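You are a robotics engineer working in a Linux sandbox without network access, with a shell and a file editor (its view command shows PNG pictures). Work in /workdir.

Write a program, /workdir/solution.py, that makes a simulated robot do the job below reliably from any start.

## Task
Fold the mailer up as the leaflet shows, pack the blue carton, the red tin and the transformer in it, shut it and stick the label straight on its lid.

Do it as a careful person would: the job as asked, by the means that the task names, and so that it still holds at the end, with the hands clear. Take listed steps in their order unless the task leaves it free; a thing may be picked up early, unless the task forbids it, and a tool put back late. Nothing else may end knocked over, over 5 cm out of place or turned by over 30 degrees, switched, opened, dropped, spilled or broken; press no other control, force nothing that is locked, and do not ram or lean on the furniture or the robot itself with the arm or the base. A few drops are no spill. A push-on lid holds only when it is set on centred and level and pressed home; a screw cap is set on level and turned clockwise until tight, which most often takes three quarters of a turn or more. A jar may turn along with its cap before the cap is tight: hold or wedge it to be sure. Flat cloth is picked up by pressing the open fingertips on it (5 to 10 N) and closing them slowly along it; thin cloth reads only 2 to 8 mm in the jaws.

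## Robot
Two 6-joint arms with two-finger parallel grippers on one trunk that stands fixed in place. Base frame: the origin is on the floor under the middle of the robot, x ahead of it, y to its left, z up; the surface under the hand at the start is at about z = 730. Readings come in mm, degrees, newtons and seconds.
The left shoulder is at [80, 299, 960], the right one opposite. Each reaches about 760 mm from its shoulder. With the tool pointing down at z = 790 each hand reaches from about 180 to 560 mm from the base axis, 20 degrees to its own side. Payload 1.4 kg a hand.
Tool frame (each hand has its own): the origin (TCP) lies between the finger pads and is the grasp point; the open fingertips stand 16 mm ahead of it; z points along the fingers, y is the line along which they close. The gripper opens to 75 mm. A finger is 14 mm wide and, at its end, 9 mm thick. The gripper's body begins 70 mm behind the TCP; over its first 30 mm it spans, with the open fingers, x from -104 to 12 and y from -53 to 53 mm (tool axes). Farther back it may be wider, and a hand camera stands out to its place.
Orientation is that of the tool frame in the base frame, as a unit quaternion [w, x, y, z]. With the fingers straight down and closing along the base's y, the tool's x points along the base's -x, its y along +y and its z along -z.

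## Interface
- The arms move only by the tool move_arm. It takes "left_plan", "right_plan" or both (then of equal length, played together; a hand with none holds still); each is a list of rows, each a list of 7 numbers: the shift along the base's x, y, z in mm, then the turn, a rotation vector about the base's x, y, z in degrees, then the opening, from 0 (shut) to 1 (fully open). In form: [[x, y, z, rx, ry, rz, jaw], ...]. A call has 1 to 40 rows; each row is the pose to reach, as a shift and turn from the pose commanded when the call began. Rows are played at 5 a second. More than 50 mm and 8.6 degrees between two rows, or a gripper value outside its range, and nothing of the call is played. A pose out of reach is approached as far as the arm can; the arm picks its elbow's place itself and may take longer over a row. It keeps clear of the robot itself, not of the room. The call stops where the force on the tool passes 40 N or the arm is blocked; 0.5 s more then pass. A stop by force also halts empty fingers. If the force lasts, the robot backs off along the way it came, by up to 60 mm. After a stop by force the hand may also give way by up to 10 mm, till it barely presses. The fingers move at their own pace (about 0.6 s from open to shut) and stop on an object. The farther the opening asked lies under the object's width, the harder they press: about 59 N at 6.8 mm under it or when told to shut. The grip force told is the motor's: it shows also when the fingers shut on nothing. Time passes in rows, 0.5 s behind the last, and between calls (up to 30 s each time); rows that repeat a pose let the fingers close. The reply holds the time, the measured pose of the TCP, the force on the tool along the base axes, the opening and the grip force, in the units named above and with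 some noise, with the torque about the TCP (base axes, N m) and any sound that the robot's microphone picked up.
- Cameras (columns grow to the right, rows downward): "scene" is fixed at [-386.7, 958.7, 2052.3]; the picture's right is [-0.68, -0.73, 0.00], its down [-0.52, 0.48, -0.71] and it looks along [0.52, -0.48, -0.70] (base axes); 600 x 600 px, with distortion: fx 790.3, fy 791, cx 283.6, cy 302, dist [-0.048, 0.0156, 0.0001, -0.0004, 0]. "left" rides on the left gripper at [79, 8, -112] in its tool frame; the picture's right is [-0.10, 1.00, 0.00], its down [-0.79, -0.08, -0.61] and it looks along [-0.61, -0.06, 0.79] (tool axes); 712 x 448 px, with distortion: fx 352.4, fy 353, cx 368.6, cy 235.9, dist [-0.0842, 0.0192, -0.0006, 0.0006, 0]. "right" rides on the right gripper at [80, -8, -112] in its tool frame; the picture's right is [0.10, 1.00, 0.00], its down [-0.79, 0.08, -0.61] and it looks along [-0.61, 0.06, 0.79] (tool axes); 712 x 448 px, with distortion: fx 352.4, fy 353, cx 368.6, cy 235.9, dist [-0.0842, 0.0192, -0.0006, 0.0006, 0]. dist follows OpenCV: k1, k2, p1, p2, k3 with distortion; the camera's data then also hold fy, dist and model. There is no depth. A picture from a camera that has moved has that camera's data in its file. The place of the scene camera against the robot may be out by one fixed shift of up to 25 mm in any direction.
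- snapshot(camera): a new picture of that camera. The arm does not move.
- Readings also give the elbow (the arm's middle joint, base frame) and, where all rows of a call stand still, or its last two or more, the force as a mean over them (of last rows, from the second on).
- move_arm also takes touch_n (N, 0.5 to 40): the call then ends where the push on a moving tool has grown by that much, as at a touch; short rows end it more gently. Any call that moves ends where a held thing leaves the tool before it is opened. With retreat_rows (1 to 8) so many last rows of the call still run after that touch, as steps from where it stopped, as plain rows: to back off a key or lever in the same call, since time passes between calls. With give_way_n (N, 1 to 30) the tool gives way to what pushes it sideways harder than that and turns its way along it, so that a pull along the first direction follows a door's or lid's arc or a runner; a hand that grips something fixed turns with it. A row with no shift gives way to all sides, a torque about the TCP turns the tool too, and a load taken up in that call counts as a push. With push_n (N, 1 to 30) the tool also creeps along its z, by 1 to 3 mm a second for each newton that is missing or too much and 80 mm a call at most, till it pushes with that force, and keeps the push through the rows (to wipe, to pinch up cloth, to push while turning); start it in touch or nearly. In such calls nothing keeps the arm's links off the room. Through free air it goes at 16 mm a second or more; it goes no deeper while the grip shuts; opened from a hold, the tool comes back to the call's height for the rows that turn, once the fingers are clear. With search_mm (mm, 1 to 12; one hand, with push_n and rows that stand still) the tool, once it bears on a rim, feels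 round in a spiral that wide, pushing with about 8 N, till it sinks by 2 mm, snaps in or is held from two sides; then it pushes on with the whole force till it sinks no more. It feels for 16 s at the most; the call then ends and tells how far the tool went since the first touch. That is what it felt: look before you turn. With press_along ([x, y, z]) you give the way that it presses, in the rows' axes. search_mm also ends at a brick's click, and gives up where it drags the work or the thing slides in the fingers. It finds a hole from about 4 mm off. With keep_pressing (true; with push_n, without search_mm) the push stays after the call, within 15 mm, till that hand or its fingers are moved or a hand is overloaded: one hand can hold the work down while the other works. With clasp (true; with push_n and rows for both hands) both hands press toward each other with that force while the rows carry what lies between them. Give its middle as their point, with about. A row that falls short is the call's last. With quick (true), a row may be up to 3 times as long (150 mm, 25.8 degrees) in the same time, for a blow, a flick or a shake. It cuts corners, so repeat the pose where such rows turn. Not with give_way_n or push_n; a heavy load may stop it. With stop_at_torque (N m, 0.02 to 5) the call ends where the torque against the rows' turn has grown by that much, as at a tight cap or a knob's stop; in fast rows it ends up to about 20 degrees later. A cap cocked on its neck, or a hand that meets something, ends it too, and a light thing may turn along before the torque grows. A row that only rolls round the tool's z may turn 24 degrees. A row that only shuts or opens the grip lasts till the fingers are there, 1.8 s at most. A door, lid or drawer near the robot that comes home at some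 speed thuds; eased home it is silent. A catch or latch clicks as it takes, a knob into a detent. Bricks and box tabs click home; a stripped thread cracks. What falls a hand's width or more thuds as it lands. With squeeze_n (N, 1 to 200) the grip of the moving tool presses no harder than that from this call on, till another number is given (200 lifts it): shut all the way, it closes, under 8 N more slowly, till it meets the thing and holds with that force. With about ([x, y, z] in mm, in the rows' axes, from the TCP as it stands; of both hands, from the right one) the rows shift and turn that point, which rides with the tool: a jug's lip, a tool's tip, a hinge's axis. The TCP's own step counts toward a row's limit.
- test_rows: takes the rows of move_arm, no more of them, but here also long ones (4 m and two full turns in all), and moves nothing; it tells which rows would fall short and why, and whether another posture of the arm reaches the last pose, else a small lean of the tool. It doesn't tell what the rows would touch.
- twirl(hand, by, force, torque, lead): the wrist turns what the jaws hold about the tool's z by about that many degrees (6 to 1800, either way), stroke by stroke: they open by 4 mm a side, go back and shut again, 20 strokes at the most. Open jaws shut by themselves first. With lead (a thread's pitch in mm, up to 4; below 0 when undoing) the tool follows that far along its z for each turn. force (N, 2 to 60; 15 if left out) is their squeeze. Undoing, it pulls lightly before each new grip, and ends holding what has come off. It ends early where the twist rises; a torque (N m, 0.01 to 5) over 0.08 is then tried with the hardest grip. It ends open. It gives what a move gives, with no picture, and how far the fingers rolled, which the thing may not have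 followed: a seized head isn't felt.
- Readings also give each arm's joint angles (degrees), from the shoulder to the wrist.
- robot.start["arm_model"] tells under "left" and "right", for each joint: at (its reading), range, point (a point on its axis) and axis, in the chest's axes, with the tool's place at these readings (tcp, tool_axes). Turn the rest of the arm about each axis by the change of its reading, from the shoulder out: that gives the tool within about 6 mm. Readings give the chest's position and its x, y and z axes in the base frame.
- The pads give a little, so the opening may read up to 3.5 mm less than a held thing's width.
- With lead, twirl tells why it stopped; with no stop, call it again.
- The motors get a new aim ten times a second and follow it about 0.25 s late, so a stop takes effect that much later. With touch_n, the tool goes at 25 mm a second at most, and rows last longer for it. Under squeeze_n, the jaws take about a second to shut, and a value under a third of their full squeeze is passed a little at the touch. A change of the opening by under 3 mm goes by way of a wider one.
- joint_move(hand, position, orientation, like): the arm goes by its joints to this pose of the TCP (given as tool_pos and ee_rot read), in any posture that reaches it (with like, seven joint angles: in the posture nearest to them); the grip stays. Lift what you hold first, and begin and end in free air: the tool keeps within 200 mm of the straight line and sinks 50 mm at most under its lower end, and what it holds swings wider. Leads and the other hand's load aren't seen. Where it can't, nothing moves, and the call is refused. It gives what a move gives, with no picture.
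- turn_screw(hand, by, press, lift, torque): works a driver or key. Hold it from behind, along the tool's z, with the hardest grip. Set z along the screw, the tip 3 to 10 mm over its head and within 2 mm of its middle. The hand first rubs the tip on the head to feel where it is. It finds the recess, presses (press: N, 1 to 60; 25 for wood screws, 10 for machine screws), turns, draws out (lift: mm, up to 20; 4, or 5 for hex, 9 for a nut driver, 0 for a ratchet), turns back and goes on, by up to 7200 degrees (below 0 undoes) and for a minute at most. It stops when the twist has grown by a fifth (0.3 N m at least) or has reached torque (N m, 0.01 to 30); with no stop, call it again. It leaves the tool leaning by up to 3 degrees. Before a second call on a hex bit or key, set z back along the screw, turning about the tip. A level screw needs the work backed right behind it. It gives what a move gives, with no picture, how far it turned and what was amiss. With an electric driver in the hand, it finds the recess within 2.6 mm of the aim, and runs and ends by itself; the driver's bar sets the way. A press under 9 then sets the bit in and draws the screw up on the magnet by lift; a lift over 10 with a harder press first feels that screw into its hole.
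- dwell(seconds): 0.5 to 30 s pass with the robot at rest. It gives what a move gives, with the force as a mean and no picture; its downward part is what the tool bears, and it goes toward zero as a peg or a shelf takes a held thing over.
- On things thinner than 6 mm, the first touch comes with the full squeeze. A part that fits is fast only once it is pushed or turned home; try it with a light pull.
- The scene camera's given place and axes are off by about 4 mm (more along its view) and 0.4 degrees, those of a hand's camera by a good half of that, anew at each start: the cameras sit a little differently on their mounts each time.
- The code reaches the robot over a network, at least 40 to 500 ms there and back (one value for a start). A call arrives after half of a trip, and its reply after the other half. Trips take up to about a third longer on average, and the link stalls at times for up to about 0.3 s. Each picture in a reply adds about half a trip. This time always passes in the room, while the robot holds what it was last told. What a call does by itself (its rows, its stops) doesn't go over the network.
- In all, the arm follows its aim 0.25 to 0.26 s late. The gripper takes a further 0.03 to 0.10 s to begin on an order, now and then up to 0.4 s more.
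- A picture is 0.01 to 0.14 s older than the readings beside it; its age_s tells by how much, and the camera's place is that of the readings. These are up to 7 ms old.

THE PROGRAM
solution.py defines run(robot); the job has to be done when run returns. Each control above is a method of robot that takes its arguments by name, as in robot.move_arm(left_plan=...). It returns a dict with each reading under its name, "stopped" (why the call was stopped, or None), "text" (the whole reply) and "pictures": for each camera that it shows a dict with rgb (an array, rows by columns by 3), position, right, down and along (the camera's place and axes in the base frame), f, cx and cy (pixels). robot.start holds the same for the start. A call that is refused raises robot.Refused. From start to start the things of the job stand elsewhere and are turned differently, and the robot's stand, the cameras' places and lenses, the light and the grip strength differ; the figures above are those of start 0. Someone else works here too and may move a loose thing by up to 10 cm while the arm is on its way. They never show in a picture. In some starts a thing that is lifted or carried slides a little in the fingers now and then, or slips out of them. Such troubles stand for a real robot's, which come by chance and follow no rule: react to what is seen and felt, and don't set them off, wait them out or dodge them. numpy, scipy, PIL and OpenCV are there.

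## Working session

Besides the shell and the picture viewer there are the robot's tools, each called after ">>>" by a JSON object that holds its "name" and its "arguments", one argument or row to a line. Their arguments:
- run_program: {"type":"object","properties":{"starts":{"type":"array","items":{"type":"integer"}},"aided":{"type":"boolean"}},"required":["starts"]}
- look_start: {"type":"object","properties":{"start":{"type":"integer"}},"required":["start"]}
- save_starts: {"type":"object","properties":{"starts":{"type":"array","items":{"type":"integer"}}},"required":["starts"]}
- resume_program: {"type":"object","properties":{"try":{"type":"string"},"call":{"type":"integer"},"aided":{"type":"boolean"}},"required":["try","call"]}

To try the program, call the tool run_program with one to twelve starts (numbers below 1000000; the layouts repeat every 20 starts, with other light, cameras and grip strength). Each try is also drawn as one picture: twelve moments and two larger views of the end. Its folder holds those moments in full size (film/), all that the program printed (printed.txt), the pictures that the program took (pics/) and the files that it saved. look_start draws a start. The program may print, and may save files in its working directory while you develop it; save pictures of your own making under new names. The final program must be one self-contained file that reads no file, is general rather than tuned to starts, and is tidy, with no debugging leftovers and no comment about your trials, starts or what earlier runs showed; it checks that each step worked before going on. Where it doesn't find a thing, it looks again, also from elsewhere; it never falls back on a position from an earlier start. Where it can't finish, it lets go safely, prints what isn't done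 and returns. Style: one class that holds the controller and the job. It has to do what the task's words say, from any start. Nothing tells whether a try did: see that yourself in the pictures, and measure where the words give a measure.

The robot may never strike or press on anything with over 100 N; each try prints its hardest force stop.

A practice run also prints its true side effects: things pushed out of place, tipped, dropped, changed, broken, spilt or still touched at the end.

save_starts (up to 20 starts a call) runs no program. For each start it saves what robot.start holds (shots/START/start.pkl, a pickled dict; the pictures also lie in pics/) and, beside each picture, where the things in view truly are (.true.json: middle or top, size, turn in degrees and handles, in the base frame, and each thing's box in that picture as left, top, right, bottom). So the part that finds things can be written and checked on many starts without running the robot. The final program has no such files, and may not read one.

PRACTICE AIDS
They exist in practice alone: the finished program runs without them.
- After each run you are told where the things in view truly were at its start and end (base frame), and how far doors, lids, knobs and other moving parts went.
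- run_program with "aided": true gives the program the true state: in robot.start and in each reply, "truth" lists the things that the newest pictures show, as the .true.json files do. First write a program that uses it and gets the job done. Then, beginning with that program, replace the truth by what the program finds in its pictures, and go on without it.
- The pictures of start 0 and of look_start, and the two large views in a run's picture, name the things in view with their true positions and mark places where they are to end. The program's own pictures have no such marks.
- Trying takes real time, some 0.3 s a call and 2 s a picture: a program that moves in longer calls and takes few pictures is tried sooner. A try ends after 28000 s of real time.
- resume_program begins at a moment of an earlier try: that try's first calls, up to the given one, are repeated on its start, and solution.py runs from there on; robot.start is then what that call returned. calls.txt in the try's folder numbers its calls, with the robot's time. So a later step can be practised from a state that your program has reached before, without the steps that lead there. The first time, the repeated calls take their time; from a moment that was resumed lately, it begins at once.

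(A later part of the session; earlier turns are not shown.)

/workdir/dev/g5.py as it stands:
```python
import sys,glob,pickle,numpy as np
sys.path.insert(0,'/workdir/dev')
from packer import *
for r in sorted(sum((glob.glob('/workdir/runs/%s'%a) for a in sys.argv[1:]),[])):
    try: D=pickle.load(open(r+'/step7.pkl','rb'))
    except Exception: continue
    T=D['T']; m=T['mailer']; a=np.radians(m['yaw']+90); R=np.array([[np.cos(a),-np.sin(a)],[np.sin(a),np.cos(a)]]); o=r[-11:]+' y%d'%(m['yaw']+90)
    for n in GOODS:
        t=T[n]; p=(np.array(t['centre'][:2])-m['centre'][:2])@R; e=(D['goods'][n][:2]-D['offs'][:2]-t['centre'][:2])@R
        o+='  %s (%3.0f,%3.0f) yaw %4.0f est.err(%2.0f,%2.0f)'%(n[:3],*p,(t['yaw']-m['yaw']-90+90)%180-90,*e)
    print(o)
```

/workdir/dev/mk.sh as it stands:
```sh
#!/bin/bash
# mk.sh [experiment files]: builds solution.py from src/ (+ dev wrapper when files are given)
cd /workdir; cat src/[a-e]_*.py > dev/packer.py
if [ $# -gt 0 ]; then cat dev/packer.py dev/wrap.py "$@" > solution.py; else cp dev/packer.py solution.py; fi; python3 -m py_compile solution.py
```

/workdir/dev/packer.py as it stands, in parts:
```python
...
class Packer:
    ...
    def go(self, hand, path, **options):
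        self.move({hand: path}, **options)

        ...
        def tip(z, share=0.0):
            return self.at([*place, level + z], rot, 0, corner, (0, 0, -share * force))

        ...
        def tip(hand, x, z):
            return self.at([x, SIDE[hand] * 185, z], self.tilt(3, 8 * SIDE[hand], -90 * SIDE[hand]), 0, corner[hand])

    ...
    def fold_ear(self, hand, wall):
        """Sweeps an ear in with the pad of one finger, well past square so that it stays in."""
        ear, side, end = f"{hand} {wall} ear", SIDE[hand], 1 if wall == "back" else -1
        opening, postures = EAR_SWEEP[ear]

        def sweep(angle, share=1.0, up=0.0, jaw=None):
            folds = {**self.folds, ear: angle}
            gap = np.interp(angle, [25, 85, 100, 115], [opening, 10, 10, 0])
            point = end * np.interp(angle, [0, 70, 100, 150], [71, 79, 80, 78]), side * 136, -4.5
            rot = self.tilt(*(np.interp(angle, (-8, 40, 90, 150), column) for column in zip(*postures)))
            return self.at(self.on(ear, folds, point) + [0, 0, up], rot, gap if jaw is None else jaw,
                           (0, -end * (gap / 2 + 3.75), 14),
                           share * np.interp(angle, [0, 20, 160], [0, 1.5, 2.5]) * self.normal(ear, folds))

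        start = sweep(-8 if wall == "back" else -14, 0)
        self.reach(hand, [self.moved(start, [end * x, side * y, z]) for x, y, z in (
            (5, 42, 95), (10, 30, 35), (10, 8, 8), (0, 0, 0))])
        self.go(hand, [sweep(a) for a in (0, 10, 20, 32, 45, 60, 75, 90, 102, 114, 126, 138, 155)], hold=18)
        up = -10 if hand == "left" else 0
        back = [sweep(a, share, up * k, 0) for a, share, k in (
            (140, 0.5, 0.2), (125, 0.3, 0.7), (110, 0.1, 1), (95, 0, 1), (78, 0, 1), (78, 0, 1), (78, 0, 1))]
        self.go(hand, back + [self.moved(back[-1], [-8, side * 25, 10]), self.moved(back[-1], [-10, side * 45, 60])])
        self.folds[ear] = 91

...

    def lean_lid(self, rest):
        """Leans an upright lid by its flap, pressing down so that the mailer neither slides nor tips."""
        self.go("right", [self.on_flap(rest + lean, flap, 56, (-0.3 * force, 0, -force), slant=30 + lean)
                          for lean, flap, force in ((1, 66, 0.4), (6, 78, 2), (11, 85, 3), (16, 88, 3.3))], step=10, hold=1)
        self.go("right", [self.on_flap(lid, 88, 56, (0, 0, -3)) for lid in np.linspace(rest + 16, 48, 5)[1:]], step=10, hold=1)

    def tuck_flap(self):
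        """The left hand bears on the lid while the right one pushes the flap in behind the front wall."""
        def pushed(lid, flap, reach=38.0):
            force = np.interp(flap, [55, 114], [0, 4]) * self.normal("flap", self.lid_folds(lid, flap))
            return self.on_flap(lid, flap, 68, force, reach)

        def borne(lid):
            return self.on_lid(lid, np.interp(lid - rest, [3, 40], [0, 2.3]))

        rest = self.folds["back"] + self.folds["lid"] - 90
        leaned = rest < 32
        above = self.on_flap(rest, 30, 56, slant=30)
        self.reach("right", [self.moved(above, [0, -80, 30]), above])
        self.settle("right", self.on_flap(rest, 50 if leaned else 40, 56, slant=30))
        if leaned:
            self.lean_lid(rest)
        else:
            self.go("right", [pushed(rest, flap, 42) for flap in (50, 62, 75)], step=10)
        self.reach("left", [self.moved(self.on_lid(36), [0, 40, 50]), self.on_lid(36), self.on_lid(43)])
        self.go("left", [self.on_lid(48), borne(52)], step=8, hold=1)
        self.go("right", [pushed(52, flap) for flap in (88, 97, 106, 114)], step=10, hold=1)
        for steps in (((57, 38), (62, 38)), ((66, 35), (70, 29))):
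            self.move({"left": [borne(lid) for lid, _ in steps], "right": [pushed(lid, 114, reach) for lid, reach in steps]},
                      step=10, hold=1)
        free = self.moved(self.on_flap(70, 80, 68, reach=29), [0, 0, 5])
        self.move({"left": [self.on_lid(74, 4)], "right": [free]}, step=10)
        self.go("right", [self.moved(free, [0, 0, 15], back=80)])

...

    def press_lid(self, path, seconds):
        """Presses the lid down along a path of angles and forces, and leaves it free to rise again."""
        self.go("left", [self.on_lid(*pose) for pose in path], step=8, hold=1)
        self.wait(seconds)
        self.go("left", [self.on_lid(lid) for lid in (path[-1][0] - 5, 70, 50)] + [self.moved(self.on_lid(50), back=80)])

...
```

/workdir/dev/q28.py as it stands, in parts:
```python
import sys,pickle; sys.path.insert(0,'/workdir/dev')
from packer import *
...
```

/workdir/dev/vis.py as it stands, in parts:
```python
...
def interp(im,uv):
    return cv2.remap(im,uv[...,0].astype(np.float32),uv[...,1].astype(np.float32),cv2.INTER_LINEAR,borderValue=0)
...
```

```bash
cd /workdir; python3 - <<'E'
import sys; sys.path.insert(0,'/workdir/dev'); from ed import *
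sub('''        """Sweeps an ear in with the pad of one finger, well past square so that it stays in."""''',
'''        """Sweeps an ear in with the pad of one finger, well past square so that it stays in.

        The jaws answer sooner than the arm, so their orders trail by a waypoint, or the finger would slip off the ear's tip."""''')
sub('''        def sweep(angle, share=1.0, up=0.0, jaw=None):
            folds = {**self.folds, ear: angle}
            gap = np.interp(angle, [25, 85, 100, 115], [opening, 10, 10, 0])''','''        def sweep(angle, share=1.0, up=0.0, jaw=None):
            folds = {**self.folds, ear: angle}
            gap = np.interp(angle, [20, 90, 102, 114], [opening, 10, 10, 0])''')
sub('''        self.go(hand, [sweep(a) for a in (0, 10, 20, 32, 45, 60, 75, 90, 102, 114, 126, 138, 155)], hold=18)
''','''        path = [sweep(a) for a in (0, 10, 20, 32, 45, 60, 75, 90, 102, 114, 126, 138, 155)]
        self.go(hand, [now._replace(jaw=before.jaw) for before, now in zip([start] + path, path)], hold=18)
''')
E
dev/mk.sh; python3 dev/q28.py; for n in 20 21 23 24 26 27 29 33 36 37 39; do echo "-- $n"; awk '/== step 9/{f=1} /== step 10/{f=0} f' runs/107_start$n/log.txt | grep "tuck_flap\|lean_lid\|press_lid" | sed 's/#[0-9]* //; s/ [lr] e(.*//; s/tuck_flap/t/; s/lean_lid/L/; s/press_lid/P/' | grep "=\|M(" | tr '\n' '|' | cut -c1-520; echo; done
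```

```text
right back ear 0.03 0:136/70 15:136/68 30:137/52 45:137/44 60:137/31 75:137/20 90:137/10 105:139/0 120:136/0 135:136/0
right back ear 0.1 0:136/70 15:136/70 30:136/55 45:136/46 60:136/36 75:137/23 90:137/10 105:138/0 120:136/0 135:136/0
right back ear 0.5 0:136/70 15:136/70 30:136/65 45:133/49 60:132/41 75:131/33 90:131/23 105:133/10 120:132/10 135:136/0
right front ear 0.03 0:136/34 15:136/32 30:137/25 45:136/23 60:136/18 75:137/13 90:137/10 105:139/0 120:136/0 135:136/0
right front ear 0.1 0:136/34 15:136/34 30:136/27 45:136/25 60:136/20 75:136/15 90:136/10 105:138/0 120:136/0 135:136/0
right front ear 0.5 0:136/34 15:136/34 30:136/34 45:134/30 60:134/25 75:134/20 90:134/15 105:134/10 120:132/10 135:136/0
left back ear 0.03 0:136/50 15:136/48 30:138/36 45:137/33 60:137/25 75:137/16 90:137/10 105:139/0 120:136/0 135:136/0
left back ear 0.1 0:136/50 15:136/50 30:137/41 45:137/36 60:136/27 75:137/19 90:137/10 105:138/0 120:136/0 135:136/0
left back ear 0.5 0:136/50 15:136/50 30:135/50 45:132/38 60:133/33 75:133/27 90:132/19 105:133/10 120:133/10 135:136/0
left front ear 0.03 0:136/34 15:136/32 30:137/25 45:137/20 60:138/15 75:138/10 90:137/10 105:140/0 120:136/0 135:136/0
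left front ear 0.1 0:136/34 15:136/34 30:136/27 45:136/23 60:136/18 75:137/10 90:137/10 105:138/0 120:136/0 135:136/0
left front ear 0.5 0:136/34 15:136/34 30:136/34 45:134/30 60:133/25 75:132/20 90:133/15 105:134/10 120:132/10 135:136/0
-- 20
t:18 lid=46.1 flap=91.3|t:26 M(384,176,742) y5 t0 B=91.3 lid=73.6 flap=98.9 red (412,143,754 y-175 t0) tran(360,142,755 y-85 t0)|P:3 M(384,175,742) y5 t0 lid=91 flap=88.5|

-- 21
t:18 lid=47.9 flap=87 tR=91.5|t:26 M(367,119,742) y3 t0 lid=72.3 flap=99.3 blue(394,154,755 y93 t0) red (397,84,754 y-75 t0) tran(342,90,755 y-88 t0)|P:3 B=91.3 lid=91 flap=88.5|

-- 23
t:18 lid=45.3 flap=87.5 tR=90|t:26 M(427,49,742) y4 t0 B=91.3 lid=72.7 flap=99.2|P:3 M(427,48,742) y4 t0 lid=91 flap=88.5|

-- 24
t:18 lid=45.2 flap=92|t:26 M(378,164,742) y6 t0 B=91.3 lid=72.5 flap=98.3|P:3 M(378,163,742) y6 t0 lid=91 flap=88.4|P:4 wR=89|

-- 26
t:18 lid=43.8 flap=91.2|t:26 M(340,53,742) y5 t0 lid=72.7 flap=99.4 tR=88.8|P:3 B=91.3 lid=91 flap=88.4|

-- 27
t:18 lid=44 flap=87.3|t:26 M(367,64,742) y2 t0 lid=72.6 flap=99.2|P:3 M(368,63,742) y2 t0 lid=91 flap=88.4|

-- 29
t:18 lid=44.3 flap=87.7|t:26 M(360,61,742) y6 t0 B=91.3 lid=73.6 flap=98.8 red (389,28,754 y-135 t0) tran(335,33,755 y-174 t0)|P:3 lid=91 flap=88.4|

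-- 33
t:18 lid=45.4 flap=90.6|t:26 lid=72.2 flap=99.1 wR=88.4|P:3 M(388,116,742) y5 t0 B=91.3 lid=91 flap=88.4|

-- 36
t:18 lid=45.8 flap=88.7 tR=89|t:26 M(364,42,742) y5 t0 lid=72.2 flap=99.6|P:3 B=91.3 lid=91 flap=88.5|

-- 37
t:18 lid=45.8 flap=87.6|t:26 M(363,163,742) y4 t0 lid=72.2 flap=99.2|P:3 B=91.3 lid=91 flap=88.5|

-- 39
t:18 lid=45.1 flap=93|t:26 M(382,172,742) y6 t0 lid=72.1 flap=99.4 wR=88.5|P:3 M(382,171,742) y6 t0 B=91.3 lid=91 flap=88.5|
```

```bash
cd /workdir; cat src/e_pack.py; python3 dev/g5.py '107_*'
```

```text
    # ---- the goods

    def fit_good(self, name, views, near, least=0.3):
        """A good's pose from views of it near a place, or from a pose that is about right; None where they disagree.

        It is taken to lie flat unless it reaches over the board's edge or does not look flat."""
        good = GOODS[name]
        x, y = near[:2] - self.home[:2]
        inside = np.all(np.abs(self.local(near[:3])[:2]) < (57, 84))
        z = BOARD_Z + good.half_size[2] + CARD * inside - np.interp(x, [290, 325], [0, 11])
        yaws = range(0, 360, 30) if len(good.parts) > 1 and len(near) == 3 else [0]
        spread, yaw = ((8, 8, 3, 12, 5, 5), 0) if len(near) == 3 else ((4, 4, 3, 5, 5, 5), near[3])
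        for loose in (0, 1)[int(x > 275 or y > 360):]:
            start = near if loose and len(near) > 3 else np.r_[near[:2], z, yaw, 0, 0]
            pose, quality = self.fit_thing(views, good.parts, start, np.multiply(spread, (1, 1, loose, 1, loose, loose)), yaws)
            if quality > least:
                return pose
        return None

    def find_good(self, name):
        """Looks for a good where it was last seen, then all over the left side of the board and in the mailer."""
        colour, z = GOODS[name].parts[0].colour, BOARD_Z + 14
        places = [self.goods.pop(name)[:3]] if name in self.goods else []
        places += [self.placed([x, y, 14], self.home) for x, y in ((170, 260), (270, 160), (30, 290), (280, 340), (-60, 170))]
        for place in places + [self.placed([0, 0, 14])] + places:
            for _ in range(3):
                view = self.peek("left", place, (260, 300, 340))
                aimed, place = place, self.spot(view, colour, z, place, 260)
                if place is None or np.linalg.norm(place - aimed) < 35:
                    break
            pose = None if place is None else self.fit_good(name, [view], place)
            if pose is not None:
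                self.goods[name] = pose
                return
        raise self.Failed(f"the {name} was not found")

    def grasps(self, name):
        """The ways to grip a good, the plainest first. Skewed or rolled jaws straighten it as they close."""
        good, pose, found = GOODS[name], self.goods[name], []
        square = len(good.parts) > 1
        for turn, skew, roll, pitch in product(range(0, 360, 90 if square else 15), (0, 10, -10, 20, -20)[:5 if square else 1],
                                               (0, 9, -9), range(good.pitches[0] % 6 + 6, 76, 6)):
            heading, width = (pose[3] + turn + skew + 180) % 360 - 180, 2 * good.half_size[turn % 180 == 0]
            if abs(heading) < 125:
                awkward = abs(heading) / 10 + abs(pitch - np.clip(pitch, *good.pitches)) + 1.5 * abs(skew) + 3 * abs(roll)
                found.append((awkward, Grasp(self.turn(z=turn + skew) @ self.turn(x=roll), pitch, width,
                                             min(WIDE, width + 17 + abs(skew) / 2), 1 + abs(roll) / 4)))
        return [grasp for _, grasp in sorted(found, key=lambda pair: pair[0])]

    def over(self, name, grasp, up):
        """The open hand at some height on its way down to a good; far to the left it comes in under the bench."""
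        pose = self.goods[name]
        frame = self.attitude(pose) @ grasp.turn
        rot, away = frame @ self.tilt(-grasp.pitch, 0, 0), np.interp(up, [20, 55], [0, 0.6]) * max(0, pose[1] - self.home[1] - 285)
        return Waypoint(pose[:3] + frame @ [-GOODS[name].offset, 0, grasp.height] - rot @ GRIP + [0, -away, up], rot, grasp.jaw)

    def pick(self, name, blocked, confirmed):
        """Grips a good and lifts it; returns the tool's pitch on it and where it sits in the hand, or None.

        A last look from close by has to show it in its place, unless that place is confirmed already.
        The tool's orientation is added to the blocked ones where it meets something on the way down."""
        def over(up, jaw=None):
            return self.over(name, grasp, up)._replace(jaw=grasp.jaw if jaw is None else jaw)

        def room_of(choice):
            if any(np.linalg.norm(self.turn_between(rot, self.over(name, choice, 0).rot)) < 20 for rot in blocked):
                return -99
            return min(self.room("left", self.over(name, choice, up), boxes) for up in (0, 20, 45, 80))

        boxes = self.obstacles(but=name)
        room, grasp = self.best(self.grasps(name), room_of)
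        self.check(room > -6, f"the {name} lies out of the hand's reach")
        try:
            self.travel("left", over(80))
            lag = self.settle("left", over(40), tolerance=1.5, tries=2)
            pose = self.fit_good(name, [self.look("left")], self.goods[name])
            if pose is not None and np.linalg.norm(pose[:3] - self.goods[name][:3]) < 12:
                self.goods[name] = pose
            elif not confirmed:
                self.go("left", [over(80)])
                return None
            self.go("left", [self.moved(over(up), lag) for up in (35, 20, 0)], step=8, hold=1)
            self.check(self.pose("left")[0][2] - over(0).pos[2] < 11, "the hand stopped short")
        except self.Failed:
            blocked.append(over(0).rot)
            self.go("left", [self.moved(self.here("left"), [0, -10, 25]), over(80)])
            self.resync()
            return None
        self.go("left", [self.moved(over(0, 0), lag)], hold=5, squeeze_n=30)
        pos, rot = self.pose("left")
        if abs(self.width("left") + 1 - grasp.width) > 5:
            self.go("left", [self.moved(over(0), lag)] * 2 + [over(up) for up in (20, 45, 80)], squeeze_n=200)
            return None
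        self.go("left", [over(up, 0) for up in (20, 45, 80)], step=20)
        return grasp.pitch, (self.goods[name][:3] - pos) @ rot * [1, 0, 1]

    def stow(self, name, pitch, held):
        """Sets a good down in its place in the mailer, or beside it for a new grip where this one does not suit.

        Tells whether it was then seen in its place."""
        good, width = GOODS[name], self.width("left")
        (x, y), tool, lean, rest = good.slot, np.clip(pitch, *good.pitches), -good.slot[1] / 5, CARD
        if abs(pitch - tool) > 13:
            others = [self.local(pose[:3])[:2] for other, pose in self.goods.items() if other != name]
            x, y = max(((20, 225), (120, 240), (20, 300)), key=lambda spot: min(110, *np.linalg.norm(np.subtract(others, spot), axis=1)))
            tool, lean, rest = np.clip(pitch, 15, 47), 0, 0
        rest += good.half_size[2] + 0.5 + 0.6 * good.half_size[0] * (abs(self.sin(pitch - tool)) + abs(self.sin(lean)))

        def put(ahead, z, jaw=0.0):
            return self.at([x + ahead, y, z], self.turn(x=-lean) @ self.tilt(-tool, 0, 0), jaw, held)

        self.travel("left", put(-26, 130), holding=name, hold=2)
        if self.width("left") < width - 6 or width < 20:
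            return False
        lag = self.settle("left", put(-6, 80), tolerance=1.5, tries=2)
        self.go("left", [self.moved(put(*place), lag) for place in ((-6, 45), (-5, rest + 6))], step=15)
        self.go("left", [self.moved(put(0, rest), lag)], step=3, hold=1)
        self.go("left", [self.moved(put(*place, width + 6), lag) for place in [(0, rest)] * 3 + [(-3, 35), (-4, 90), (-26, 130)]],
                squeeze_n=200)
        self.goods[name] = np.r_[self.placed([x, y, rest]), self.box[2], 0, 0]
        self.travel("left", self.lookout("left"))
        views = self.locate(("lid",))
        pose = self.fit_good(name, [views[int(y > 0)]], self.goods[name][:3], least=0.18) if (x, y) == good.slot else None
        if pose is not None:
            self.goods[name] = pose
        return pose is not None

    def stowed(self, name):
        """Whether a good lies flat in its place, clear of where the lid's flap and wings go."""
        good, pose = GOODS[name], self.goods[name]
        corners = self.local(np.vstack([part.corners for part in good.parts]) @ self.attitude(pose).T + pose[:3])
        return (np.abs(self.local(pose[:3])[:2] - good.slot).max() < 16 and corners[:, 0].min() > -51
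                and np.abs(corners[:, 1]).max() < 76 and corners[:, 2].max() < 34)

    def pack(self, name):
        blocked, confirmed = [], False
        for _ in range(7):
            if not self.stowed(name):
                place, grip = self.goods[name][:3], self.pick(name, blocked, confirmed)
                if not (grip and self.stow(name, *grip)):
                    self.find_good(name)
                confirmed = np.linalg.norm(self.goods[name][:3] - place) < 6
        self.check(self.stowed(name), f"the {name} could not be packed")

    def pack_goods(self):
        self.reach("right", [self.lookout("right")])
        middle = self.placed([170, 260, 14], self.home)
        view = self.peek("left", middle, (340,))
        self.see_bench(view)
        spots = {name: self.spot(view, good.parts[0].colour, middle[2], middle, 260) for name, good in GOODS.items()}
        self.goods = {name: np.r_[spot, 0, 0, 0] for name, spot in spots.items() if spot is not None}
        for name in reversed(GOODS):
            self.find_good(name)
        for name in GOODS:
            self.pack(name)
        self.travel("left", self.lookout("left"))

    # ---- the label

    def see_label(self, place, yaw):
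        """The pose of the label where it lies level around a place, or None."""
        view = self.peek("right", place, (220, 260))
        place = self.spot(view, "white", place[2], place, 110)
        if place is None:
            return None
        pose, quality = self.fit_thing([view], LABEL, np.r_[place, yaw, 0, 0], (4, 4, 0, 4, 0, 0))
        return pose if quality > 0.5 else None

    def take_label(self):
        """Pinches the end of the label that overhangs its feeder, and peels it off."""
        def grip(ahead, up, jaw=0.0):
            turn = self.turn(z=pose[3])
            rot = turn @ self.tilt(-60, 0, 90)
            return Waypoint(pose[:3] + turn @ [ahead - 45, 0, up] - TIP * rot[:, 2], rot, jaw)

        poses = (self.see_label(self.placed([x, y, 75], self.home), self.home[2])
                 for x, y in ((170, -275), (120, -220), (200, -320), (170, -275)))
        pose = next((pose for pose in poses if pose is not None), None)
        self.check(pose is not None, "the label was not found on its feeder")
        self.go("right", [grip(-50, 100, 30), grip(-35, 45, 30), grip(-25, 12, 30)])
        lag = self.settle("right", grip(11, 0, 30))
        self.go("right", [self.moved(grip(11, 0, jaw), lag) for jaw in (15, 0)], hold=4)
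        self.go("right", [grip(9, 10), grip(4, 25), grip(-5, 50), grip(-20, 80)], step=8)

    def label_in_hand(self):
        """Shows the label to the left camera; returns its turn in the jaws and the place of its held end there, or None."""
        rot, tip = self.tilt(-50, 0, 90), self.placed([-20, LABEL_AT[1], 150])
        self.go("right", [Waypoint(tip + [0, 0, 20] - TIP * rot[:, 2], rot, 0), Waypoint(tip - TIP * rot[:, 2], rot, 0)])
        self.go("left", [self.gaze(tip + [75, -12, -24], self.tilt(-6, 12, -90), 280)._replace(jaw=0)], hold=1)
        pos, rot = self.pose("right")
        start = np.r_[pos + TIP * rot[:, 2] + self.turn(y=46) @ [34, 0, 0], 0, 0, 46]
        pose, quality = self.fit_thing([self.look("left")], LABEL, start, (3, 4, 0, 5, 0, 3))
        self.go("left", [self.lookout("left")._replace(jaw=0)])
        return (pose[3], (pose[:3] - 34 * self.attitude(pose)[:, 0] - pos) @ rot * [1, 0, 1]) if quality > 0.4 else None

    def lay_label(self, skew, held):
        """Sets the label's far end on the lid, bends the rest down after it, and pins it while the sticky finger lets go."""
        def grip(x, z, jaw=0.0):
            return self.at([x, LABEL_AT[1], z], self.tilt(-50, 0, 90) @ self.turn(y=skew), jaw, held)

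        along, path = (np.arange(50) + 0.5) / 50, []
        for slope, loose in ((46, 79), (36, 79), (26, 79), (16, 79), (8, 79), (0, 79), (0, 50), (0, 35)):
            bend = slope + (40 - slope) * along ** 2
            path.append((LABEL_AT[0] - 34 + loose * (1 - self.cos(bend).mean()), 61.5 + loose * self.sin(bend).mean()))
        lag = self.settle("right", grip(path[0][0], path[0][1] + 6))
        x, z = path[-1]
        self.go("right", [self.moved(grip(*p), lag) for p in path], step=5, hold=1)
        self.hold_down("left", (LABEL_AT[0] + 22, LABEL_AT[1]), self.tilt(14, 24, -90), 75, force=8, level=60)
        self.go("right", [self.moved(grip(x, z + 2, 7.5), lag), self.moved(grip(x, z + 5, 15), lag)], hold=2)
        self.go("right", [grip(x - 8, z + 5, 15), grip(x - 20, z + 8, 15), grip(x - 22, z + 30, 15)], step=5)
        self.go("left", [self.moved(self.here("left"), [0, 0, z]) for z in (0, 15)] + [self.lookout("left")._replace(jaw=0)])
        self.go("right", [grip(-40, 140, 15), self.lookout("right")])

    def label_on_lid(self, views):
        """Whether the views show the label straight in its place."""
        pose, quality = self.fit_thing(views, LABEL, np.r_[self.placed([*LABEL_AT, 60]), self.box[2], 0, 0], (4, 4, 0, 4, 0, 0))
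        return quality > 0.5 and abs(pose[3] - self.box[2]) < 5 and np.linalg.norm(self.local(pose[:3])[:2] - LABEL_AT) < 12

    def press_label(self):
        """Dabs the label down all over with both fingertips, from its middle line outward."""
        def tip(x, jaw, z, force=0.0):
            return self.at([LABEL_AT[0] + x, LABEL_AT[1], z], self.tilt(-3, 0, 0), jaw, (4, 0, TIP), (0, 0, -force))

        self.go("right", [self.parked("right")])
        self.reach("left", [tip(0, 0, 115), tip(37, 0, 75)])
        for jaw, way in ((0, -1), (26, 1), (52, -1)):
            self.go("left", [tip(x, jaw, z, force) for x in way * np.linspace(-37, 37, 6)
                             for z, force in ((69, 0), (64, 0), (60, 4), (59.5, 6), (59.5, 6), (69, 0), (69, 0))])
        self.go("left", [tip(-20, 52, 130)])

    def stick_label(self):
        for _ in range(3):
            self.take_label()
            grip = self.label_in_hand()
            if grip:
                break
        self.check(grip, "the label did not come off its feeder")
        for _ in range(3):
            if grip:
                self.lay_label(*grip)
                grip = not self.label_on_lid(self.locate()) and self.label_in_hand()
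        self.press_label()
        views = self.see_lid()
        self.check(self.folds["lid"] > 90, "the lid came open again")
        self.check(self.label_on_lid(views), "the label does not lie straight in its place")

    # ---- the job

    def steps(self):
        return [("finding the mailer", self.calibrate), ("the front wall", self.raise_front), ("the back wall", self.raise_back),
                ("the right ears", self.fold_right_ears), ("the right wall", self.fold_right_side),
                ("the left wall", self.fold_left_side), ("packing the goods", self.pack_goods),
                ("the lid's wings", self.fold_wings), ("the tuck flap", self.crease_flap),
                ("shutting the lid", self.shut_lid), ("the label", self.stick_label)]

    def withdraw(self):
        """Lets go and takes both hands up and away."""
        for hand in HANDS:
            for path in ([self.here(hand, max(30, self.width(hand)))] * 3,
                         [self.moved(self.here(hand, max(30, self.width(hand))), [0, 0, 60], back=50)], [self.parked(hand)]):
                try:
                    self.go(hand, path, squeeze_n=200)
                except (self.Failed, self.robot.Refused):
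                    pass

    def work(self):
        steps = self.steps()
        for k, (name, step) in enumerate(steps):
            try:
                step()
            except (self.Failed, self.robot.Refused) as reason:
                print(f"Stopped: {reason}. Not done: {', '.join(name for name, _ in steps[k:])}.")
                self.withdraw()
                return
        self.both(lambda hand: [self.parked(hand)])
        print("The mailer is folded, packed, shut and labelled.")


def run(robot):
    Packer(robot).work()
107_start20 y1  blu ( 29, 40) yaw  -90 est.err(-6,-9)  red ( 27,-35) yaw    0 est.err(-1,-1)  tra (-25,-32) yaw  -90 est.err(-2,-2)
107_start21 y0  blu ( 30, 33) yaw  -89 est.err(-5, 2)  red ( 30,-36) yaw  -78 est.err(-0,-0)  tra (-24,-28) yaw  -90 est.err(-2,-3)
107_start23 y4  blu ( 25, 41) yaw   87 est.err(-0,-8)  red ( 27,-37) yaw  -27 est.err( 1,-0)  tra (-23,-30) yaw  -90 est.err( 1,-2)
107_start24 y3  blu ( 26, 35) yaw   -1 est.err(-2,-4)  red ( 20,-36) yaw   11 est.err(-4,-3)  tra (-22,-29) yaw  -90 est.err(-3,-5)
107_start26 y2  blu ( 22, 43) yaw   88 est.err( 1,-8)  red ( 26,-35) yaw   87 est.err(-2,-2)  tra (-24,-28) yaw    1 est.err(-1,-5)
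107_start27 y2  blu ( 27, 36) yaw   89 est.err(-4,-3)  red ( 28,-35) yaw    3 est.err(-0, 1)  tra (-26,-28) yaw   -1 est.err(-1,-3)
107_start29 y3  blu ( 28, 39) yaw  -90 est.err(-4,-5)  red ( 27,-35) yaw   40 est.err(-1, 0)  tra (-24,-26) yaw    1 est.err(-1, 0)
107_start33 y2  blu ( 28, 36) yaw    0 est.err(-3,-5)  red ( 27,-36) yaw  -43 est.err(-2,-1)  tra (-23,-28) yaw  -89 est.err(-2,-3)
107_start36 y4  blu ( 26, 34) yaw  -90 est.err(-2,-0)  red ( 28,-37) yaw   55 est.err( 0,-2)  tra (-24,-29) yaw    0 est.err( 0,-3)
107_start37 y3  blu ( 23, 43) yaw   86 est.err(-2,-8)  red ( 24,-36) yaw  -46 est.err(-3,-0)  tra (-25,-30) yaw   -2 est.err(-3,-1)
107_start39 y3  blu ( 25, 41) yaw   87 est.err(-1,-9)  red ( 28,-38) yaw  -28 est.err(-1,-0)  tra (-25,-31) yaw  -90 est.err(-2,-3)
```

```bash
cd /workdir; cat src/c_vision.py
```

```text
    # ---- cameras

    @staticmethod
    def white_balance(rgb):
        """The gains that give the green mat its usual colour."""
        ratios = np.log((rgb[:200] + 8.0) / (rgb[:200, :, 1:2] + 8.0)).reshape(-1, 3)
        mat = np.median(ratios[ratios[:, 0] < np.percentile(ratios[:, 0], 6) + 0.08], 0)
        return np.exp(np.clip([-0.21, 0, -0.11] - mat, -0.12, 0.12))

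    def look(self, camera):
        """A view taken once the picture stands still, since the hand may come to rest later than its readings."""
        details = []
        for _ in range(6):
            picture = self.robot.snapshot(camera=camera)["pictures"][camera]
            green = np.log(picture["rgb"][:200, :, 1] + 8.0)
            details.append((cv2.GaussianBlur(green, (0, 0), 1.5) - cv2.GaussianBlur(green, (0, 0), 5)).ravel())
            if len(details) > 1 and np.corrcoef(details[-2:])[0, 1] > 0.9:
                break
            self.wait(0.5)
        return self.view(camera, picture)

    def view(self, camera, picture):
        """A picture with its lens, its corrected pose and its colour measures."""
        rgb = (picture["rgb"] * self.balance[camera]).astype(np.float32)
        axes = np.array([picture["right"], picture["down"], picture["along"]]).T
        view = dict(
            camera=camera, rgb=rgb, dist=np.array(picture["dist"], float),
            focal=np.array([picture["f"], picture.get("fy", picture["f"])]),
            centre=np.array([picture["cx"], picture["cy"]]),
            pos=np.array(picture["position"], float), rot=Rotation.from_matrix(axes).as_matrix(),
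            redness=np.log((rgb[..., 0] + 8) / (rgb[..., 1] + 8)),
            warmth=rgb[..., 0] - 0.5 * (rgb[..., 1] + rgb[..., 2]))
        view["card"] = (view["redness"] > 0.14).astype(np.float32) - (view["redness"] < -0.1)
        if camera in HANDS:
            view["q"] = self.joints(camera)
            pos, rot = self.chain(camera, view["q"])[:2]
            view["mount"] = rot.T @ (view["pos"] - pos), rot.T @ view["rot"]
            view["pos"], view["rot"] = self.camera_pose(view)
        return view

    def camera_pose(self, view, error=None):
        error = self.error[view["camera"]] if error is None else error
        pos, rot = self.true_pose(view["camera"], view["q"], error)
        offset, axes = view["mount"]
        return pos + rot @ (offset + error[12:15]), rot @ self.turn(*error[15:18]) @ axes

    @staticmethod
    def project(view, points, pose=None):
        pos, rot = pose or (view["pos"], view["rot"])
        c = (np.asarray(points, float) - pos) @ rot
        x, y = (np.clip(c[..., i] / np.maximum(c[..., 2], 1e-3), -9, 9) for i in (0, 1))
        k1, k2, p1, p2, k3 = view["dist"]
        r2 = np.minimum(x * x + y * y, 3.0)
        gain = 1 + r2 * (k1 + r2 * (k2 + r2 * k3))
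        u = x * gain + 2 * p1 * x * y + p2 * (r2 + 2 * x * x)
        v = y * gain + p1 * (r2 + 2 * y * y) + 2 * p2 * x * y
        return np.stack([u, v], -1) * view["focal"] + view["centre"]

    @staticmethod
    def sample(image, pixels):
        pixels = np.clip(pixels, -99, 9999).astype(np.float32)
        return cv2.remap(image, pixels[..., 0], pixels[..., 1], cv2.INTER_LINEAR)

    @staticmethod
    def hull_mask(view, shapes):
        """The pixels that the convex shapes around these sets of pixels cover."""
        mask = np.zeros(view["card"].shape, np.uint8)
        for pixels in shapes:
            cv2.fillConvexPoly(mask, cv2.convexHull(np.round(8 * pixels.reshape(-1, 2)).astype(np.int32)), 1, shift=3)
        return mask

    def plan_view(self, view, image, xs, ys, z):
        """The picture as seen from above, on a grid in the level plane at height z."""
        x, y = np.meshgrid(xs, ys, indexing="ij")
        return self.sample(image, self.project(view, np.stack([x, y, np.full(x.shape, z)], -1)))

    def gaze(self, target, rot, distance):
        """The waypoint from which a hand's camera sees the target just beyond the fingertips."""
        return Waypoint(target - rot @ (np.array([79, 0, -112]) + distance * np.array([-0.42, 0, 0.91])), rot, WIDE)

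    def peek(self, hand, target, distances, but=None):
        """A view of a target, from a place where the hand has room and nothing stands in between."""
        boxes, side = self.obstacles(but), SIDE[hand]

        def room_of(waypoint):
            ray = waypoint.pos + waypoint.rot @ [79, 0, -112] - target
            sight = np.c_[target + np.outer(np.linspace(50 / np.linalg.norm(ray), 1, 12), ray), np.full(12, 22)]
            room = self.room(hand, waypoint, boxes, 36)
            return min(room if room > 3 else room - 100, self.gap(sight, boxes))

        goals = (self.gaze(target, self.turn(z=side * yaw) @ self.tilt(pitch, 0, 0), distance)
                 for pitch, distance, yaw in product((-8, -25, -42), distances, (0, -30, 30, -60, 60, -90)))
        self.travel(hand, self.best(goals, room_of, enough=8)[1], hold=1)
        return self.look(hand)

    # ---- seeing the mailer

    def outline_marks(self):
        """Points along each panel's outline on the flat blank: panel, place, and the directions along and out."""
        marks = []
        for index, panel in enumerate(PANELS.values()):
            outline = np.c_[panel.outline, np.zeros(len(panel.outline))]
            for a, b in zip(outline, np.roll(outline, -1, 0)):
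                along, count = self.unit(b - a), int(np.linalg.norm(b - a) / 5)
                out = np.cross(along, [0, 0, 1])
                out *= np.sign(out @ (a - outline.mean(0)))
                marks += [(index, a + (k + 0.5) / count * (b - a), along, out) for k in range(count)]
        return [np.array(column) for column in zip(*marks)]

    def folded(self, panels, points, box, folds):
        """Where points of the flat blank, each on the panel of its index, are in the room."""
        rots, shifts = map(np.array, zip(*self.frames(folds).values()))
        return self.placed(np.einsum("nij,...nj->...ni", rots[panels], points) + shifts[panels], box)

    def silhouette(self, view, box, folds, pose=None):
        shapes = []
        for (rot, shift), panel in zip(self.frames(folds).values(), PANELS.values()):
            corners = np.array([(*p, z) for z in (0, CARD) for p in panel.outline])
            corners = np.vstack([corners, (corners + np.roll(corners, 1, 0)) / 2])
            shapes.append(self.project(view, self.placed(corners @ rot.T + shift, box), pose))
        return self.hull_mask(view, shapes)

    def edges(self, view, box, folds, reach, pose=None):
        """Where card meets mat near the model's silhouette: panels, blank points, pixels and their normals."""
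        panels, points, along, out = self.marks
        pixels, ahead, outside, upper = self.project(view, self.folded(
            panels, np.array([points, points + along, points + out, points + [0, 0, CARD]]), box, folds), pose)
        across = self.unit(ahead - pixels)[:, ::-1] * [1, -1]
        across *= np.sign(np.sum(across * (outside - pixels), 1))[:, None]
        top = np.sum(across * (upper - pixels), 1) > 0
        pixels, points = np.where(top[:, None], upper, pixels), points + np.outer(top, [0, 0, CARD])
        covered = self.sample(self.silhouette(view, box, folds, pose), pixels + np.multiply.outer([2.5, 8], across))
        keep = ~covered.any(0) & np.all((pixels > 8) & (pixels < np.subtract(view["card"].shape[::-1], 8)), axis=1)
        keep[0] = True
        panels, points, pixels, across = panels[keep], points[keep], pixels[keep], across[keep]
        steps = np.arange(-reach - 6, reach + 6.01, 0.5)
        grid = pixels[:, None] + steps[None, :, None] * across[:, None]
        red, warm = (sum(self.sample(view[key], grid + k * across[:, None, ::-1] * [1, -1]) for k in (-1, 0, 1)) / 3
                     for key in ("redness", "warmth"))
        i = np.arange(12, len(steps) - 12)
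        drop = warm[:, i - 2] - warm[:, i + 2]
        score = drop * ((red[:, i - 6] > 0.12) & (np.minimum(red[:, i + 8], red[:, i + 12]) < -0.08))
        rows, peak = np.arange(len(points)), np.clip(score.argmax(1), 1, len(i) - 2)
        before, best, after = (drop[rows, peak + k] for k in (-1, 0, 1))
        shift = steps[i][peak] + np.clip((before - after) / np.minimum(before - 2 * best + after, -1e-6), -2, 2) / 4
        good = score[rows, peak] > 5
        return panels[good], points[good], (pixels + shift[:, None] * across)[good], across[good]

    def misfit(self, view, edges, box, folds, pose=None):
        panels, points, found, across = edges
        return np.sum((self.project(view, self.folded(panels, points, box, folds), pose) - found) * across, 1)

    def fit_mailer(self, views, box, loose):
        """The mailer's place and its loose folds that fit the views best, and the number of edge points that agree."""
        start = np.r_[box, [self.folds[name] for name in loose]]
        spread = np.r_[30, 30, 15, np.full(len(loose), 4.0)]
        x, agree = start, 0

        def folds_at(x):
            return {**self.folds, **dict(zip(loose, x[3:]))}

        for reach in (30, 20, 12, 7, 4):
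            edges = [self.edges(view, x[:3], folds_at(x), reach) for view in views]
            fit = least_squares(lambda x: np.concatenate(
                [self.misfit(v, e, x[:3], folds_at(x)) for v, e in zip(views, edges)] + [(x - start) / spread]),
                x, loss="cauchy", f_scale=max(1.0, reach / 5), max_nfev=12)
            x, agree = fit.x, np.sum(np.abs(fit.fun[:-len(x)]) < 1.8)
            x[2:] -= 360 * np.round((x - start)[2:] / 360)
        return x[:3], folds_at(x), agree

    def likeness(self, view, box, folds):
        """How well the view shows card just inside the model's silhouette and mat just outside."""
        mask, kernel = self.silhouette(view, box, folds), np.ones((17, 17), np.uint8)
        return np.sum(view["card"] * (2.0 * mask - cv2.erode(mask, kernel) - cv2.dilate(mask, kernel)))

    def lookout(self, hand):
        return self.at([-20, SIDE[hand] * 230, 170], self.tilt(0, SIDE[hand] * 22, SIDE[hand] * -90), WIDE)

    def locate(self, loose=()):
        """Looks at the mailer from beside it and updates its place and the folds named; returns the views."""
        for enough in (220, 220, 120):
            self.both(lambda h: self.via(h, self.lookout(h).rot, WIDE) + [self.lookout(h)], hold=1)
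            self.resync()
            views = [self.look(h) for h in HANDS]
            box, folds, agree = self.fit_mailer(views, self.box, loose)
            if agree >= enough:
                self.box, self.folds = box, folds
                return views
            around = [self.box + [x, y, 0] for x in range(-108, 109, 12) for y in range(-108, 109, 12)]
            self.box = max(around, key=lambda box: sum(self.likeness(v, box, self.folds) for v in views))
        raise self.Failed("the mailer is not seen in the shape that it should have")

    def support(self, views, folds, rather_than):
        """From -1 to 1, how far the views speak for some fold angles and against others."""
        votes = pixels = 0
        for view in views:
            one, other = (self.silhouette(view, self.box, {**self.folds, **f}).astype(int) for f in (folds, rather_than))
            votes += np.sum(view["card"] * (one - other))
            pixels += np.sum(np.abs(view["card"] * (one - other)))
        return votes / (pixels + 100)

    # ---- seeing the goods and the label

    @staticmethod
    def colour(view, name):
        """From -1 to 1, how much each pixel looks like a colour."""
        if name not in view:
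            red, green, blue = np.log(view["rgb"] + 8).transpose(2, 0, 1)
            grey = np.minimum(0.13 - np.abs(red - green - 0.03), 0.16 - np.abs(blue - green + 0.04))
            if name == "white":
                mat = np.median(green[view["card"] < 0]) if (view["card"] < 0).any() else 4.6
                grey = np.minimum(grey, green - mat - 0.25)
            margin = {"blue": np.minimum(blue - green - 0.12, blue - red - 0.24), "grey": 2 * grey, "white": 2 * grey,
                      "red": np.minimum(red - green - 0.42, red + blue - 2 * green - 0.24),
                      "yellow": np.minimum(green - blue - 0.6, 3 * green - blue - 2 * red - 0.3)}[name]
            size = 9 if name in ("white", "red") else 5
            share = cv2.morphologyEx(np.clip(margin / 0.1, -1, 1), cv2.MORPH_CLOSE, np.ones((size, size), np.uint8))
            view[name] = cv2.GaussianBlur(share, (0, 0), 0.7) * (0.6 if name == "grey" else 1)
        return view[name]

    def spot(self, view, colour, z, near, reach):
        """The middle of the largest patch of a colour around a place, or None."""
        xs, ys = (np.arange(-reach, reach, 2.0) + middle for middle in near[:2])
        plan = (self.plan_view(view, self.colour(view, colour), xs, ys, z) > 0.3).astype(np.uint8)
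        plan[xs > self.home[0] + 370] = 0
        plan[:, ys > self.home[1] + 410] = 0
        plan = cv2.morphologyEx(plan, cv2.MORPH_OPEN, np.ones((2, 2), np.uint8))
        _, labels, _, middles = cv2.connectedComponentsWithStats(cv2.morphologyEx(plan, cv2.MORPH_CLOSE, np.ones((15, 15), np.uint8)))
        areas = np.bincount(labels.ravel(), plan.ravel())
        if areas.max() < 35:
            return None
        j, i = middles[areas.argmax()]
        return np.array([xs[0] + 2 * i, ys[0] + 2 * j, z])

    def see_bench(self, view):
        """Measures how far to the left of the flat mailer the bench's wooden edge overhangs the table."""
        xs, ys = np.arange(40, 200.0), np.arange(364, 415.0)
        wood = np.median(self.plan_view(view, view["redness"], self.home[0] + xs, self.home[1] + ys, BOARD_Z + 86), 0) > 0.15
        solid = np.convolve(wood, np.ones(12), "valid") == 12
        if solid.any():
            self.bench = ys[solid.argmax()]

    def attitude(self, pose):
        """The orientation in a thing's pose: x, y, z, yaw, and its tip about the room's x and y."""
        return self.turn(pose[4], pose[5]) @ self.turn(z=pose[3])

    def agreement(self, view, parts, pose):
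        """The sum over a thing's drawn pixels of how well their colours agree with the view, and their weight."""
        rot = self.attitude(pose)
        solids = [(part, part.corners @ rot.T + pose[:3]) for part in parts]
        solids.sort(key=lambda solid: (solid[0].layer, -np.linalg.norm(solid[1].mean(0) - view["pos"])))
        shapes = [self.project(view, corners) for _, corners in solids]
        low, high = (np.clip(end, 0, view["card"].shape[::-1]).astype(int) for end in (
            np.vstack(shapes).min(0) - 1, np.vstack(shapes).max(0) + 2))
        if min(high - low) < 3:
            return 0.0, 0.0
        drawn, weight = np.zeros((2, *(high - low)[::-1]), np.float32)
        for (part, _), pixels in zip(solids, shapes):
            fine = np.zeros(3 * np.array(drawn.shape), np.float32)
            cv2.fillConvexPoly(fine, cv2.convexHull(np.round(24 * (pixels - low) + 8).astype(np.int32)), 1, shift=3)
            cover = cv2.resize(fine, drawn.shape[::-1], interpolation=cv2.INTER_AREA)
            drawn += cover * (self.colour(view, part.colour)[low[1]:high[1], low[0]:high[0]] - drawn)
            weight += cover * ((0.6 if part.colour == "grey" else 1) - weight)
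        return drawn.sum(), weight.sum()

    def fit_thing(self, views, parts, pose, spread, yaws=(0,)):
        """The pose near a given one in which a thing's drawing agrees best with the views, and how well, up to 1."""
        random, spread = np.random.default_rng(0), np.array(spread, float)
        weight = np.array([0, 0, 1, 0, 1, 1]) / (spread + 1e-6)

        def cost(trial):
            return 4 * np.sum(((trial - pose) * weight) ** 2) - sum(self.agreement(v, parts, trial)[0] for v in views)

        def refine(mean, spread, rounds, count):
            for _ in range(rounds):
                best = np.array(sorted(mean + spread * random.standard_normal((count, 6)), key=cost)[:count // 5])
                mean, spread = best.mean(0), 0.6 * spread + 0.4 * np.sqrt(np.mean((best - mean) ** 2, 0))
            return mean

        rough = min((refine(pose + [0, 0, 0, yaw, 0, 0], spread, 5, 25) for yaw in yaws), key=cost)
        found = refine(rough, 0.6 * spread, 16, 40)
        score, weight_of_pixels = np.transpose([self.agreement(v, parts, found) for v in views])
        return found, np.min(score / (weight_of_pixels + 100))

    # ---- calibration, with the flat blank as the target

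    def spot_blank(self, views):
        """A rough place of the flat blank: the best match of its shape, card inside, mat around."""
        cell = 4.0
        xs, ys = np.arange(0, 950, cell), np.arange(-350, 600, cell)
        evidence = sum(np.clip(self.plan_view(v, v["redness"], xs, ys, BOARD_Z + CARD) / 0.2, -1, 1) for v in views)
        best = (-np.inf, None)
        for yaw in range(-30, 31, 3):
            shape, kernel = np.zeros((130, 140), np.uint8), np.ones((11, 11), np.uint8)
            for panel in PANELS.values():
                corners = np.array(panel.outline) @ self.turn(z=yaw)[:2, :2].T / cell + [45, 70]
                cv2.fillPoly(shape, [np.round(corners[:, ::-1]).astype(np.int32)], 1)
            rim, ring = shape - cv2.erode(shape, kernel), cv2.dilate(shape, kernel) - shape
            score = cv2.matchTemplate(evidence, (rim / rim.sum() - ring / ring.sum()).astype(np.float32), cv2.TM_CCORR)
            i, j = np.unravel_index(score.argmax(), score.shape)
            best = max(best, (score[i, j], (xs[i + 45], ys[j + 70], float(yaw))))
        return np.array(best[1])

    def match_blank(self, view):
        """Adds the blank's edges to a view whose pose is only roughly known; tells whether enough of them agree."""
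        pos, rot = view["pos"], view["rot"]
        for reach in (30, 20, 12, 6, 3):
            edges = self.edges(view, self.box, {}, reach, (pos, rot))
            if len(edges[0]) < 40:
                return False
            pull = np.repeat([1, 3], 3) * (0.01 if reach < 10 else 0.1)
            fit = least_squares(
                lambda x: np.r_[self.misfit(view, edges, self.box, {}, (pos + x[:3], self.turn(*x[3:]) @ rot)), x * pull],
                np.zeros(6), loss="cauchy", f_scale=max(0.5, reach / 5))
            pos, rot = pos + fit.x[:3], self.turn(*fit.x[3:]) @ rot
        close = np.abs(fit.fun[:-6]) < 1.2
        view["edges"] = [part[close] for part in edges]
        return close.sum() >= 50 and close.mean() > 0.7

    def fingertips_seen(self, views):
        """The two open fingertips in a hand's pictures, where they stand still against card and mat."""
        colour = np.mean([np.linalg.norm(v["rgb"] - v["rgb"].mean(2, keepdims=True), axis=2)
                          + 0.3 * v["rgb"].mean(2) for v in views], 0).astype(np.float32)
        found = []
        for near in self.project(views[0], FINGERTIPS, views[0]["mount"]):
            u, v = np.meshgrid(near[0] + np.arange(-28, 28, 0.25), near[1] + np.arange(-22, 40, 0.25))
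            patch = self.sample(colour, np.stack([u, v], -1))
            finger, beyond = np.percentile(patch[-40:], 15), np.median(patch[:24])
            _, labels, stats, _ = cv2.connectedComponentsWithStats((patch < (finger + beyond) / 2).astype(np.uint8))
            if len(stats) < 2 or beyond < 1.5 * finger:
                return None
            mask = labels == 1 + stats[1:, cv2.CC_STAT_AREA].argmax()
            end = mask & (v < v[mask].min() + 4)
            found.append([u[end].mean(), v[end].mean()])
        return np.array(found)

    def fit_arms(self, views):
        """Fits both arms' errors and the blank's place to the matched views; returns each view's misfit."""
        spread = np.repeat([0.4, 3, 8, 0.3, 1.5, 0.25, 3], 3)
        prior = np.r_[spread, spread, 100, 100, 30]
        centre = np.r_[np.zeros(42), self.box]
        own = {h: [v for v in views if v["camera"] == h] for h in HANDS}
        tips = {h: self.fingertips_seen(own[h]) if len(own[h]) > 3 else None for h in HANDS}

        def errors(x):
            return {"left": x[:21], "right": x[21:42]}

        def of_views(x):
            for view in views:
                _, points, found, across = view["edges"]
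                pixels = self.project(view, self.placed(points, x[42:]), self.camera_pose(view, errors(x)[view["camera"]]))
                yield np.sum((pixels - found) * across, 1) / np.sqrt(len(points))

        def of_tips(x):
            for hand, error in errors(x).items():
                if tips[hand] is not None:
                    offset, axes = own[hand][0]["mount"]
                    mount = offset + error[12:15], self.turn(*error[15:18]) @ axes
                    yield 0.7 * (self.project(own[hand][0], FINGERTIPS, mount) - tips[hand]).ravel()

        fit = least_squares(lambda x: np.concatenate([*of_views(x), *of_tips(x), 0.25 * (x - centre) / prior]),
                            np.r_[self.error["left"], self.error["right"], self.box], x_scale=prior, max_nfev=12)
        self.error, self.box = errors(fit.x), fit.x[42:]
        self.goal = dict.fromkeys(HANDS)
        return np.array([np.linalg.norm(r) for r in of_views(fit.x)])

    def study_blank(self, hand, views):
        """Adds views of the blank from many postures of one arm."""
        side = SIDE[hand]
        for yaw, pitch, roll, ahead, distance in (
                (0, 10, 0, 10, 320), (-40, 5, 0, 20, 290), (-80, -5, 0, 20, 260), (-90, -22, 0, 10, 300), (-90, -45, 10, 20, 290),
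                (-50, -30, -20, 60, 240),
                (0, -20, -25, 90, 240), (35, 0, -30, 30, 260), (0, 15, 10, 0, 230), (-30, 0, 25, 20, 250),
                (0, -30, 0, 130, 230)):
            rot = self.turn(z=side * yaw) @ self.tilt(pitch, -side * roll, 0)
            goals = (self.gaze(self.placed([ahead - back, side * (20 + back), 0]), rot, distance) for back in range(0, 81, 20))
            goal = next((g for g in goals if self.posture(hand, g.pos, g.rot)[1] > 3), None)
            if goal:
                self.go(hand, [goal], hold=1)
                view = self.look(hand)
                if self.match_blank(view):
                    views.append(view)
                    if sum(v["camera"] == hand for v in views) in (1, 3):
                        self.fit_arms(views)
        self.go(hand, [self.parked(hand)])

    def calibrate(self):
        """Finds the blank, and from views of it how the arms' readings differ from their true poses."""
        first = [self.view(camera, picture) for camera, picture in self.robot.start["pictures"].items()]
        self.both(lambda hand: [self.parked(hand)])
        for _ in range(3):
            self.box, views = self.spot_blank(first), []
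            for hand in HANDS:
                self.study_blank(hand, views)
            if all(sum(v["camera"] == h for v in views) >= 5 for h in HANDS) and self.fit_arms(views).max() < 3:
                self.home = self.box.copy()
                return
            self.error = {h: np.zeros(21) for h in HANDS}
            self.both(lambda hand: [self.gaze(np.array([400.0, 50 + SIDE[hand] * 150, BOARD_Z]), DOWN, 380)], hold=1)
            first = [self.look(camera) for camera in ("scene", *HANDS)]
            self.both(lambda hand: [self.parked(hand)])
        raise self.Failed("the flat mailer was not found")
```

```bash
cd /workdir; python3 - <<'E'
import sys; sys.path.insert(0,'/workdir/dev'); from ed import *
sub('''            except (self.Failed, self.robot.Refused) as reason:
                print(''','''            except Exception as reason:
                print(''')
E
dev/mk.sh; rm -rf dev/src_108; cp -r src dev/src_108; K=3:6 LIM="shelf=4,arm=3,board=3,joint=0" timeout 500 python3 dev/dry.py 8c28 2>&1 | tail -12 | cut -c1-200; grep -n "open(\|pickle\|truth\|import" solution.py
```

```text
sim time 259
fold_ear:20 l arm cam/body 8c28:3
fold_ear:20 r arm body/fin+ 8c28:-2
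6:import re
7:from collections import namedtuple
8:from functools import partial
9:from itertools import product
11:import cv2
12:import numpy as np
13:from scipy.optimize import least_squares
14:from scipy.spatial.transform import Rotation
```

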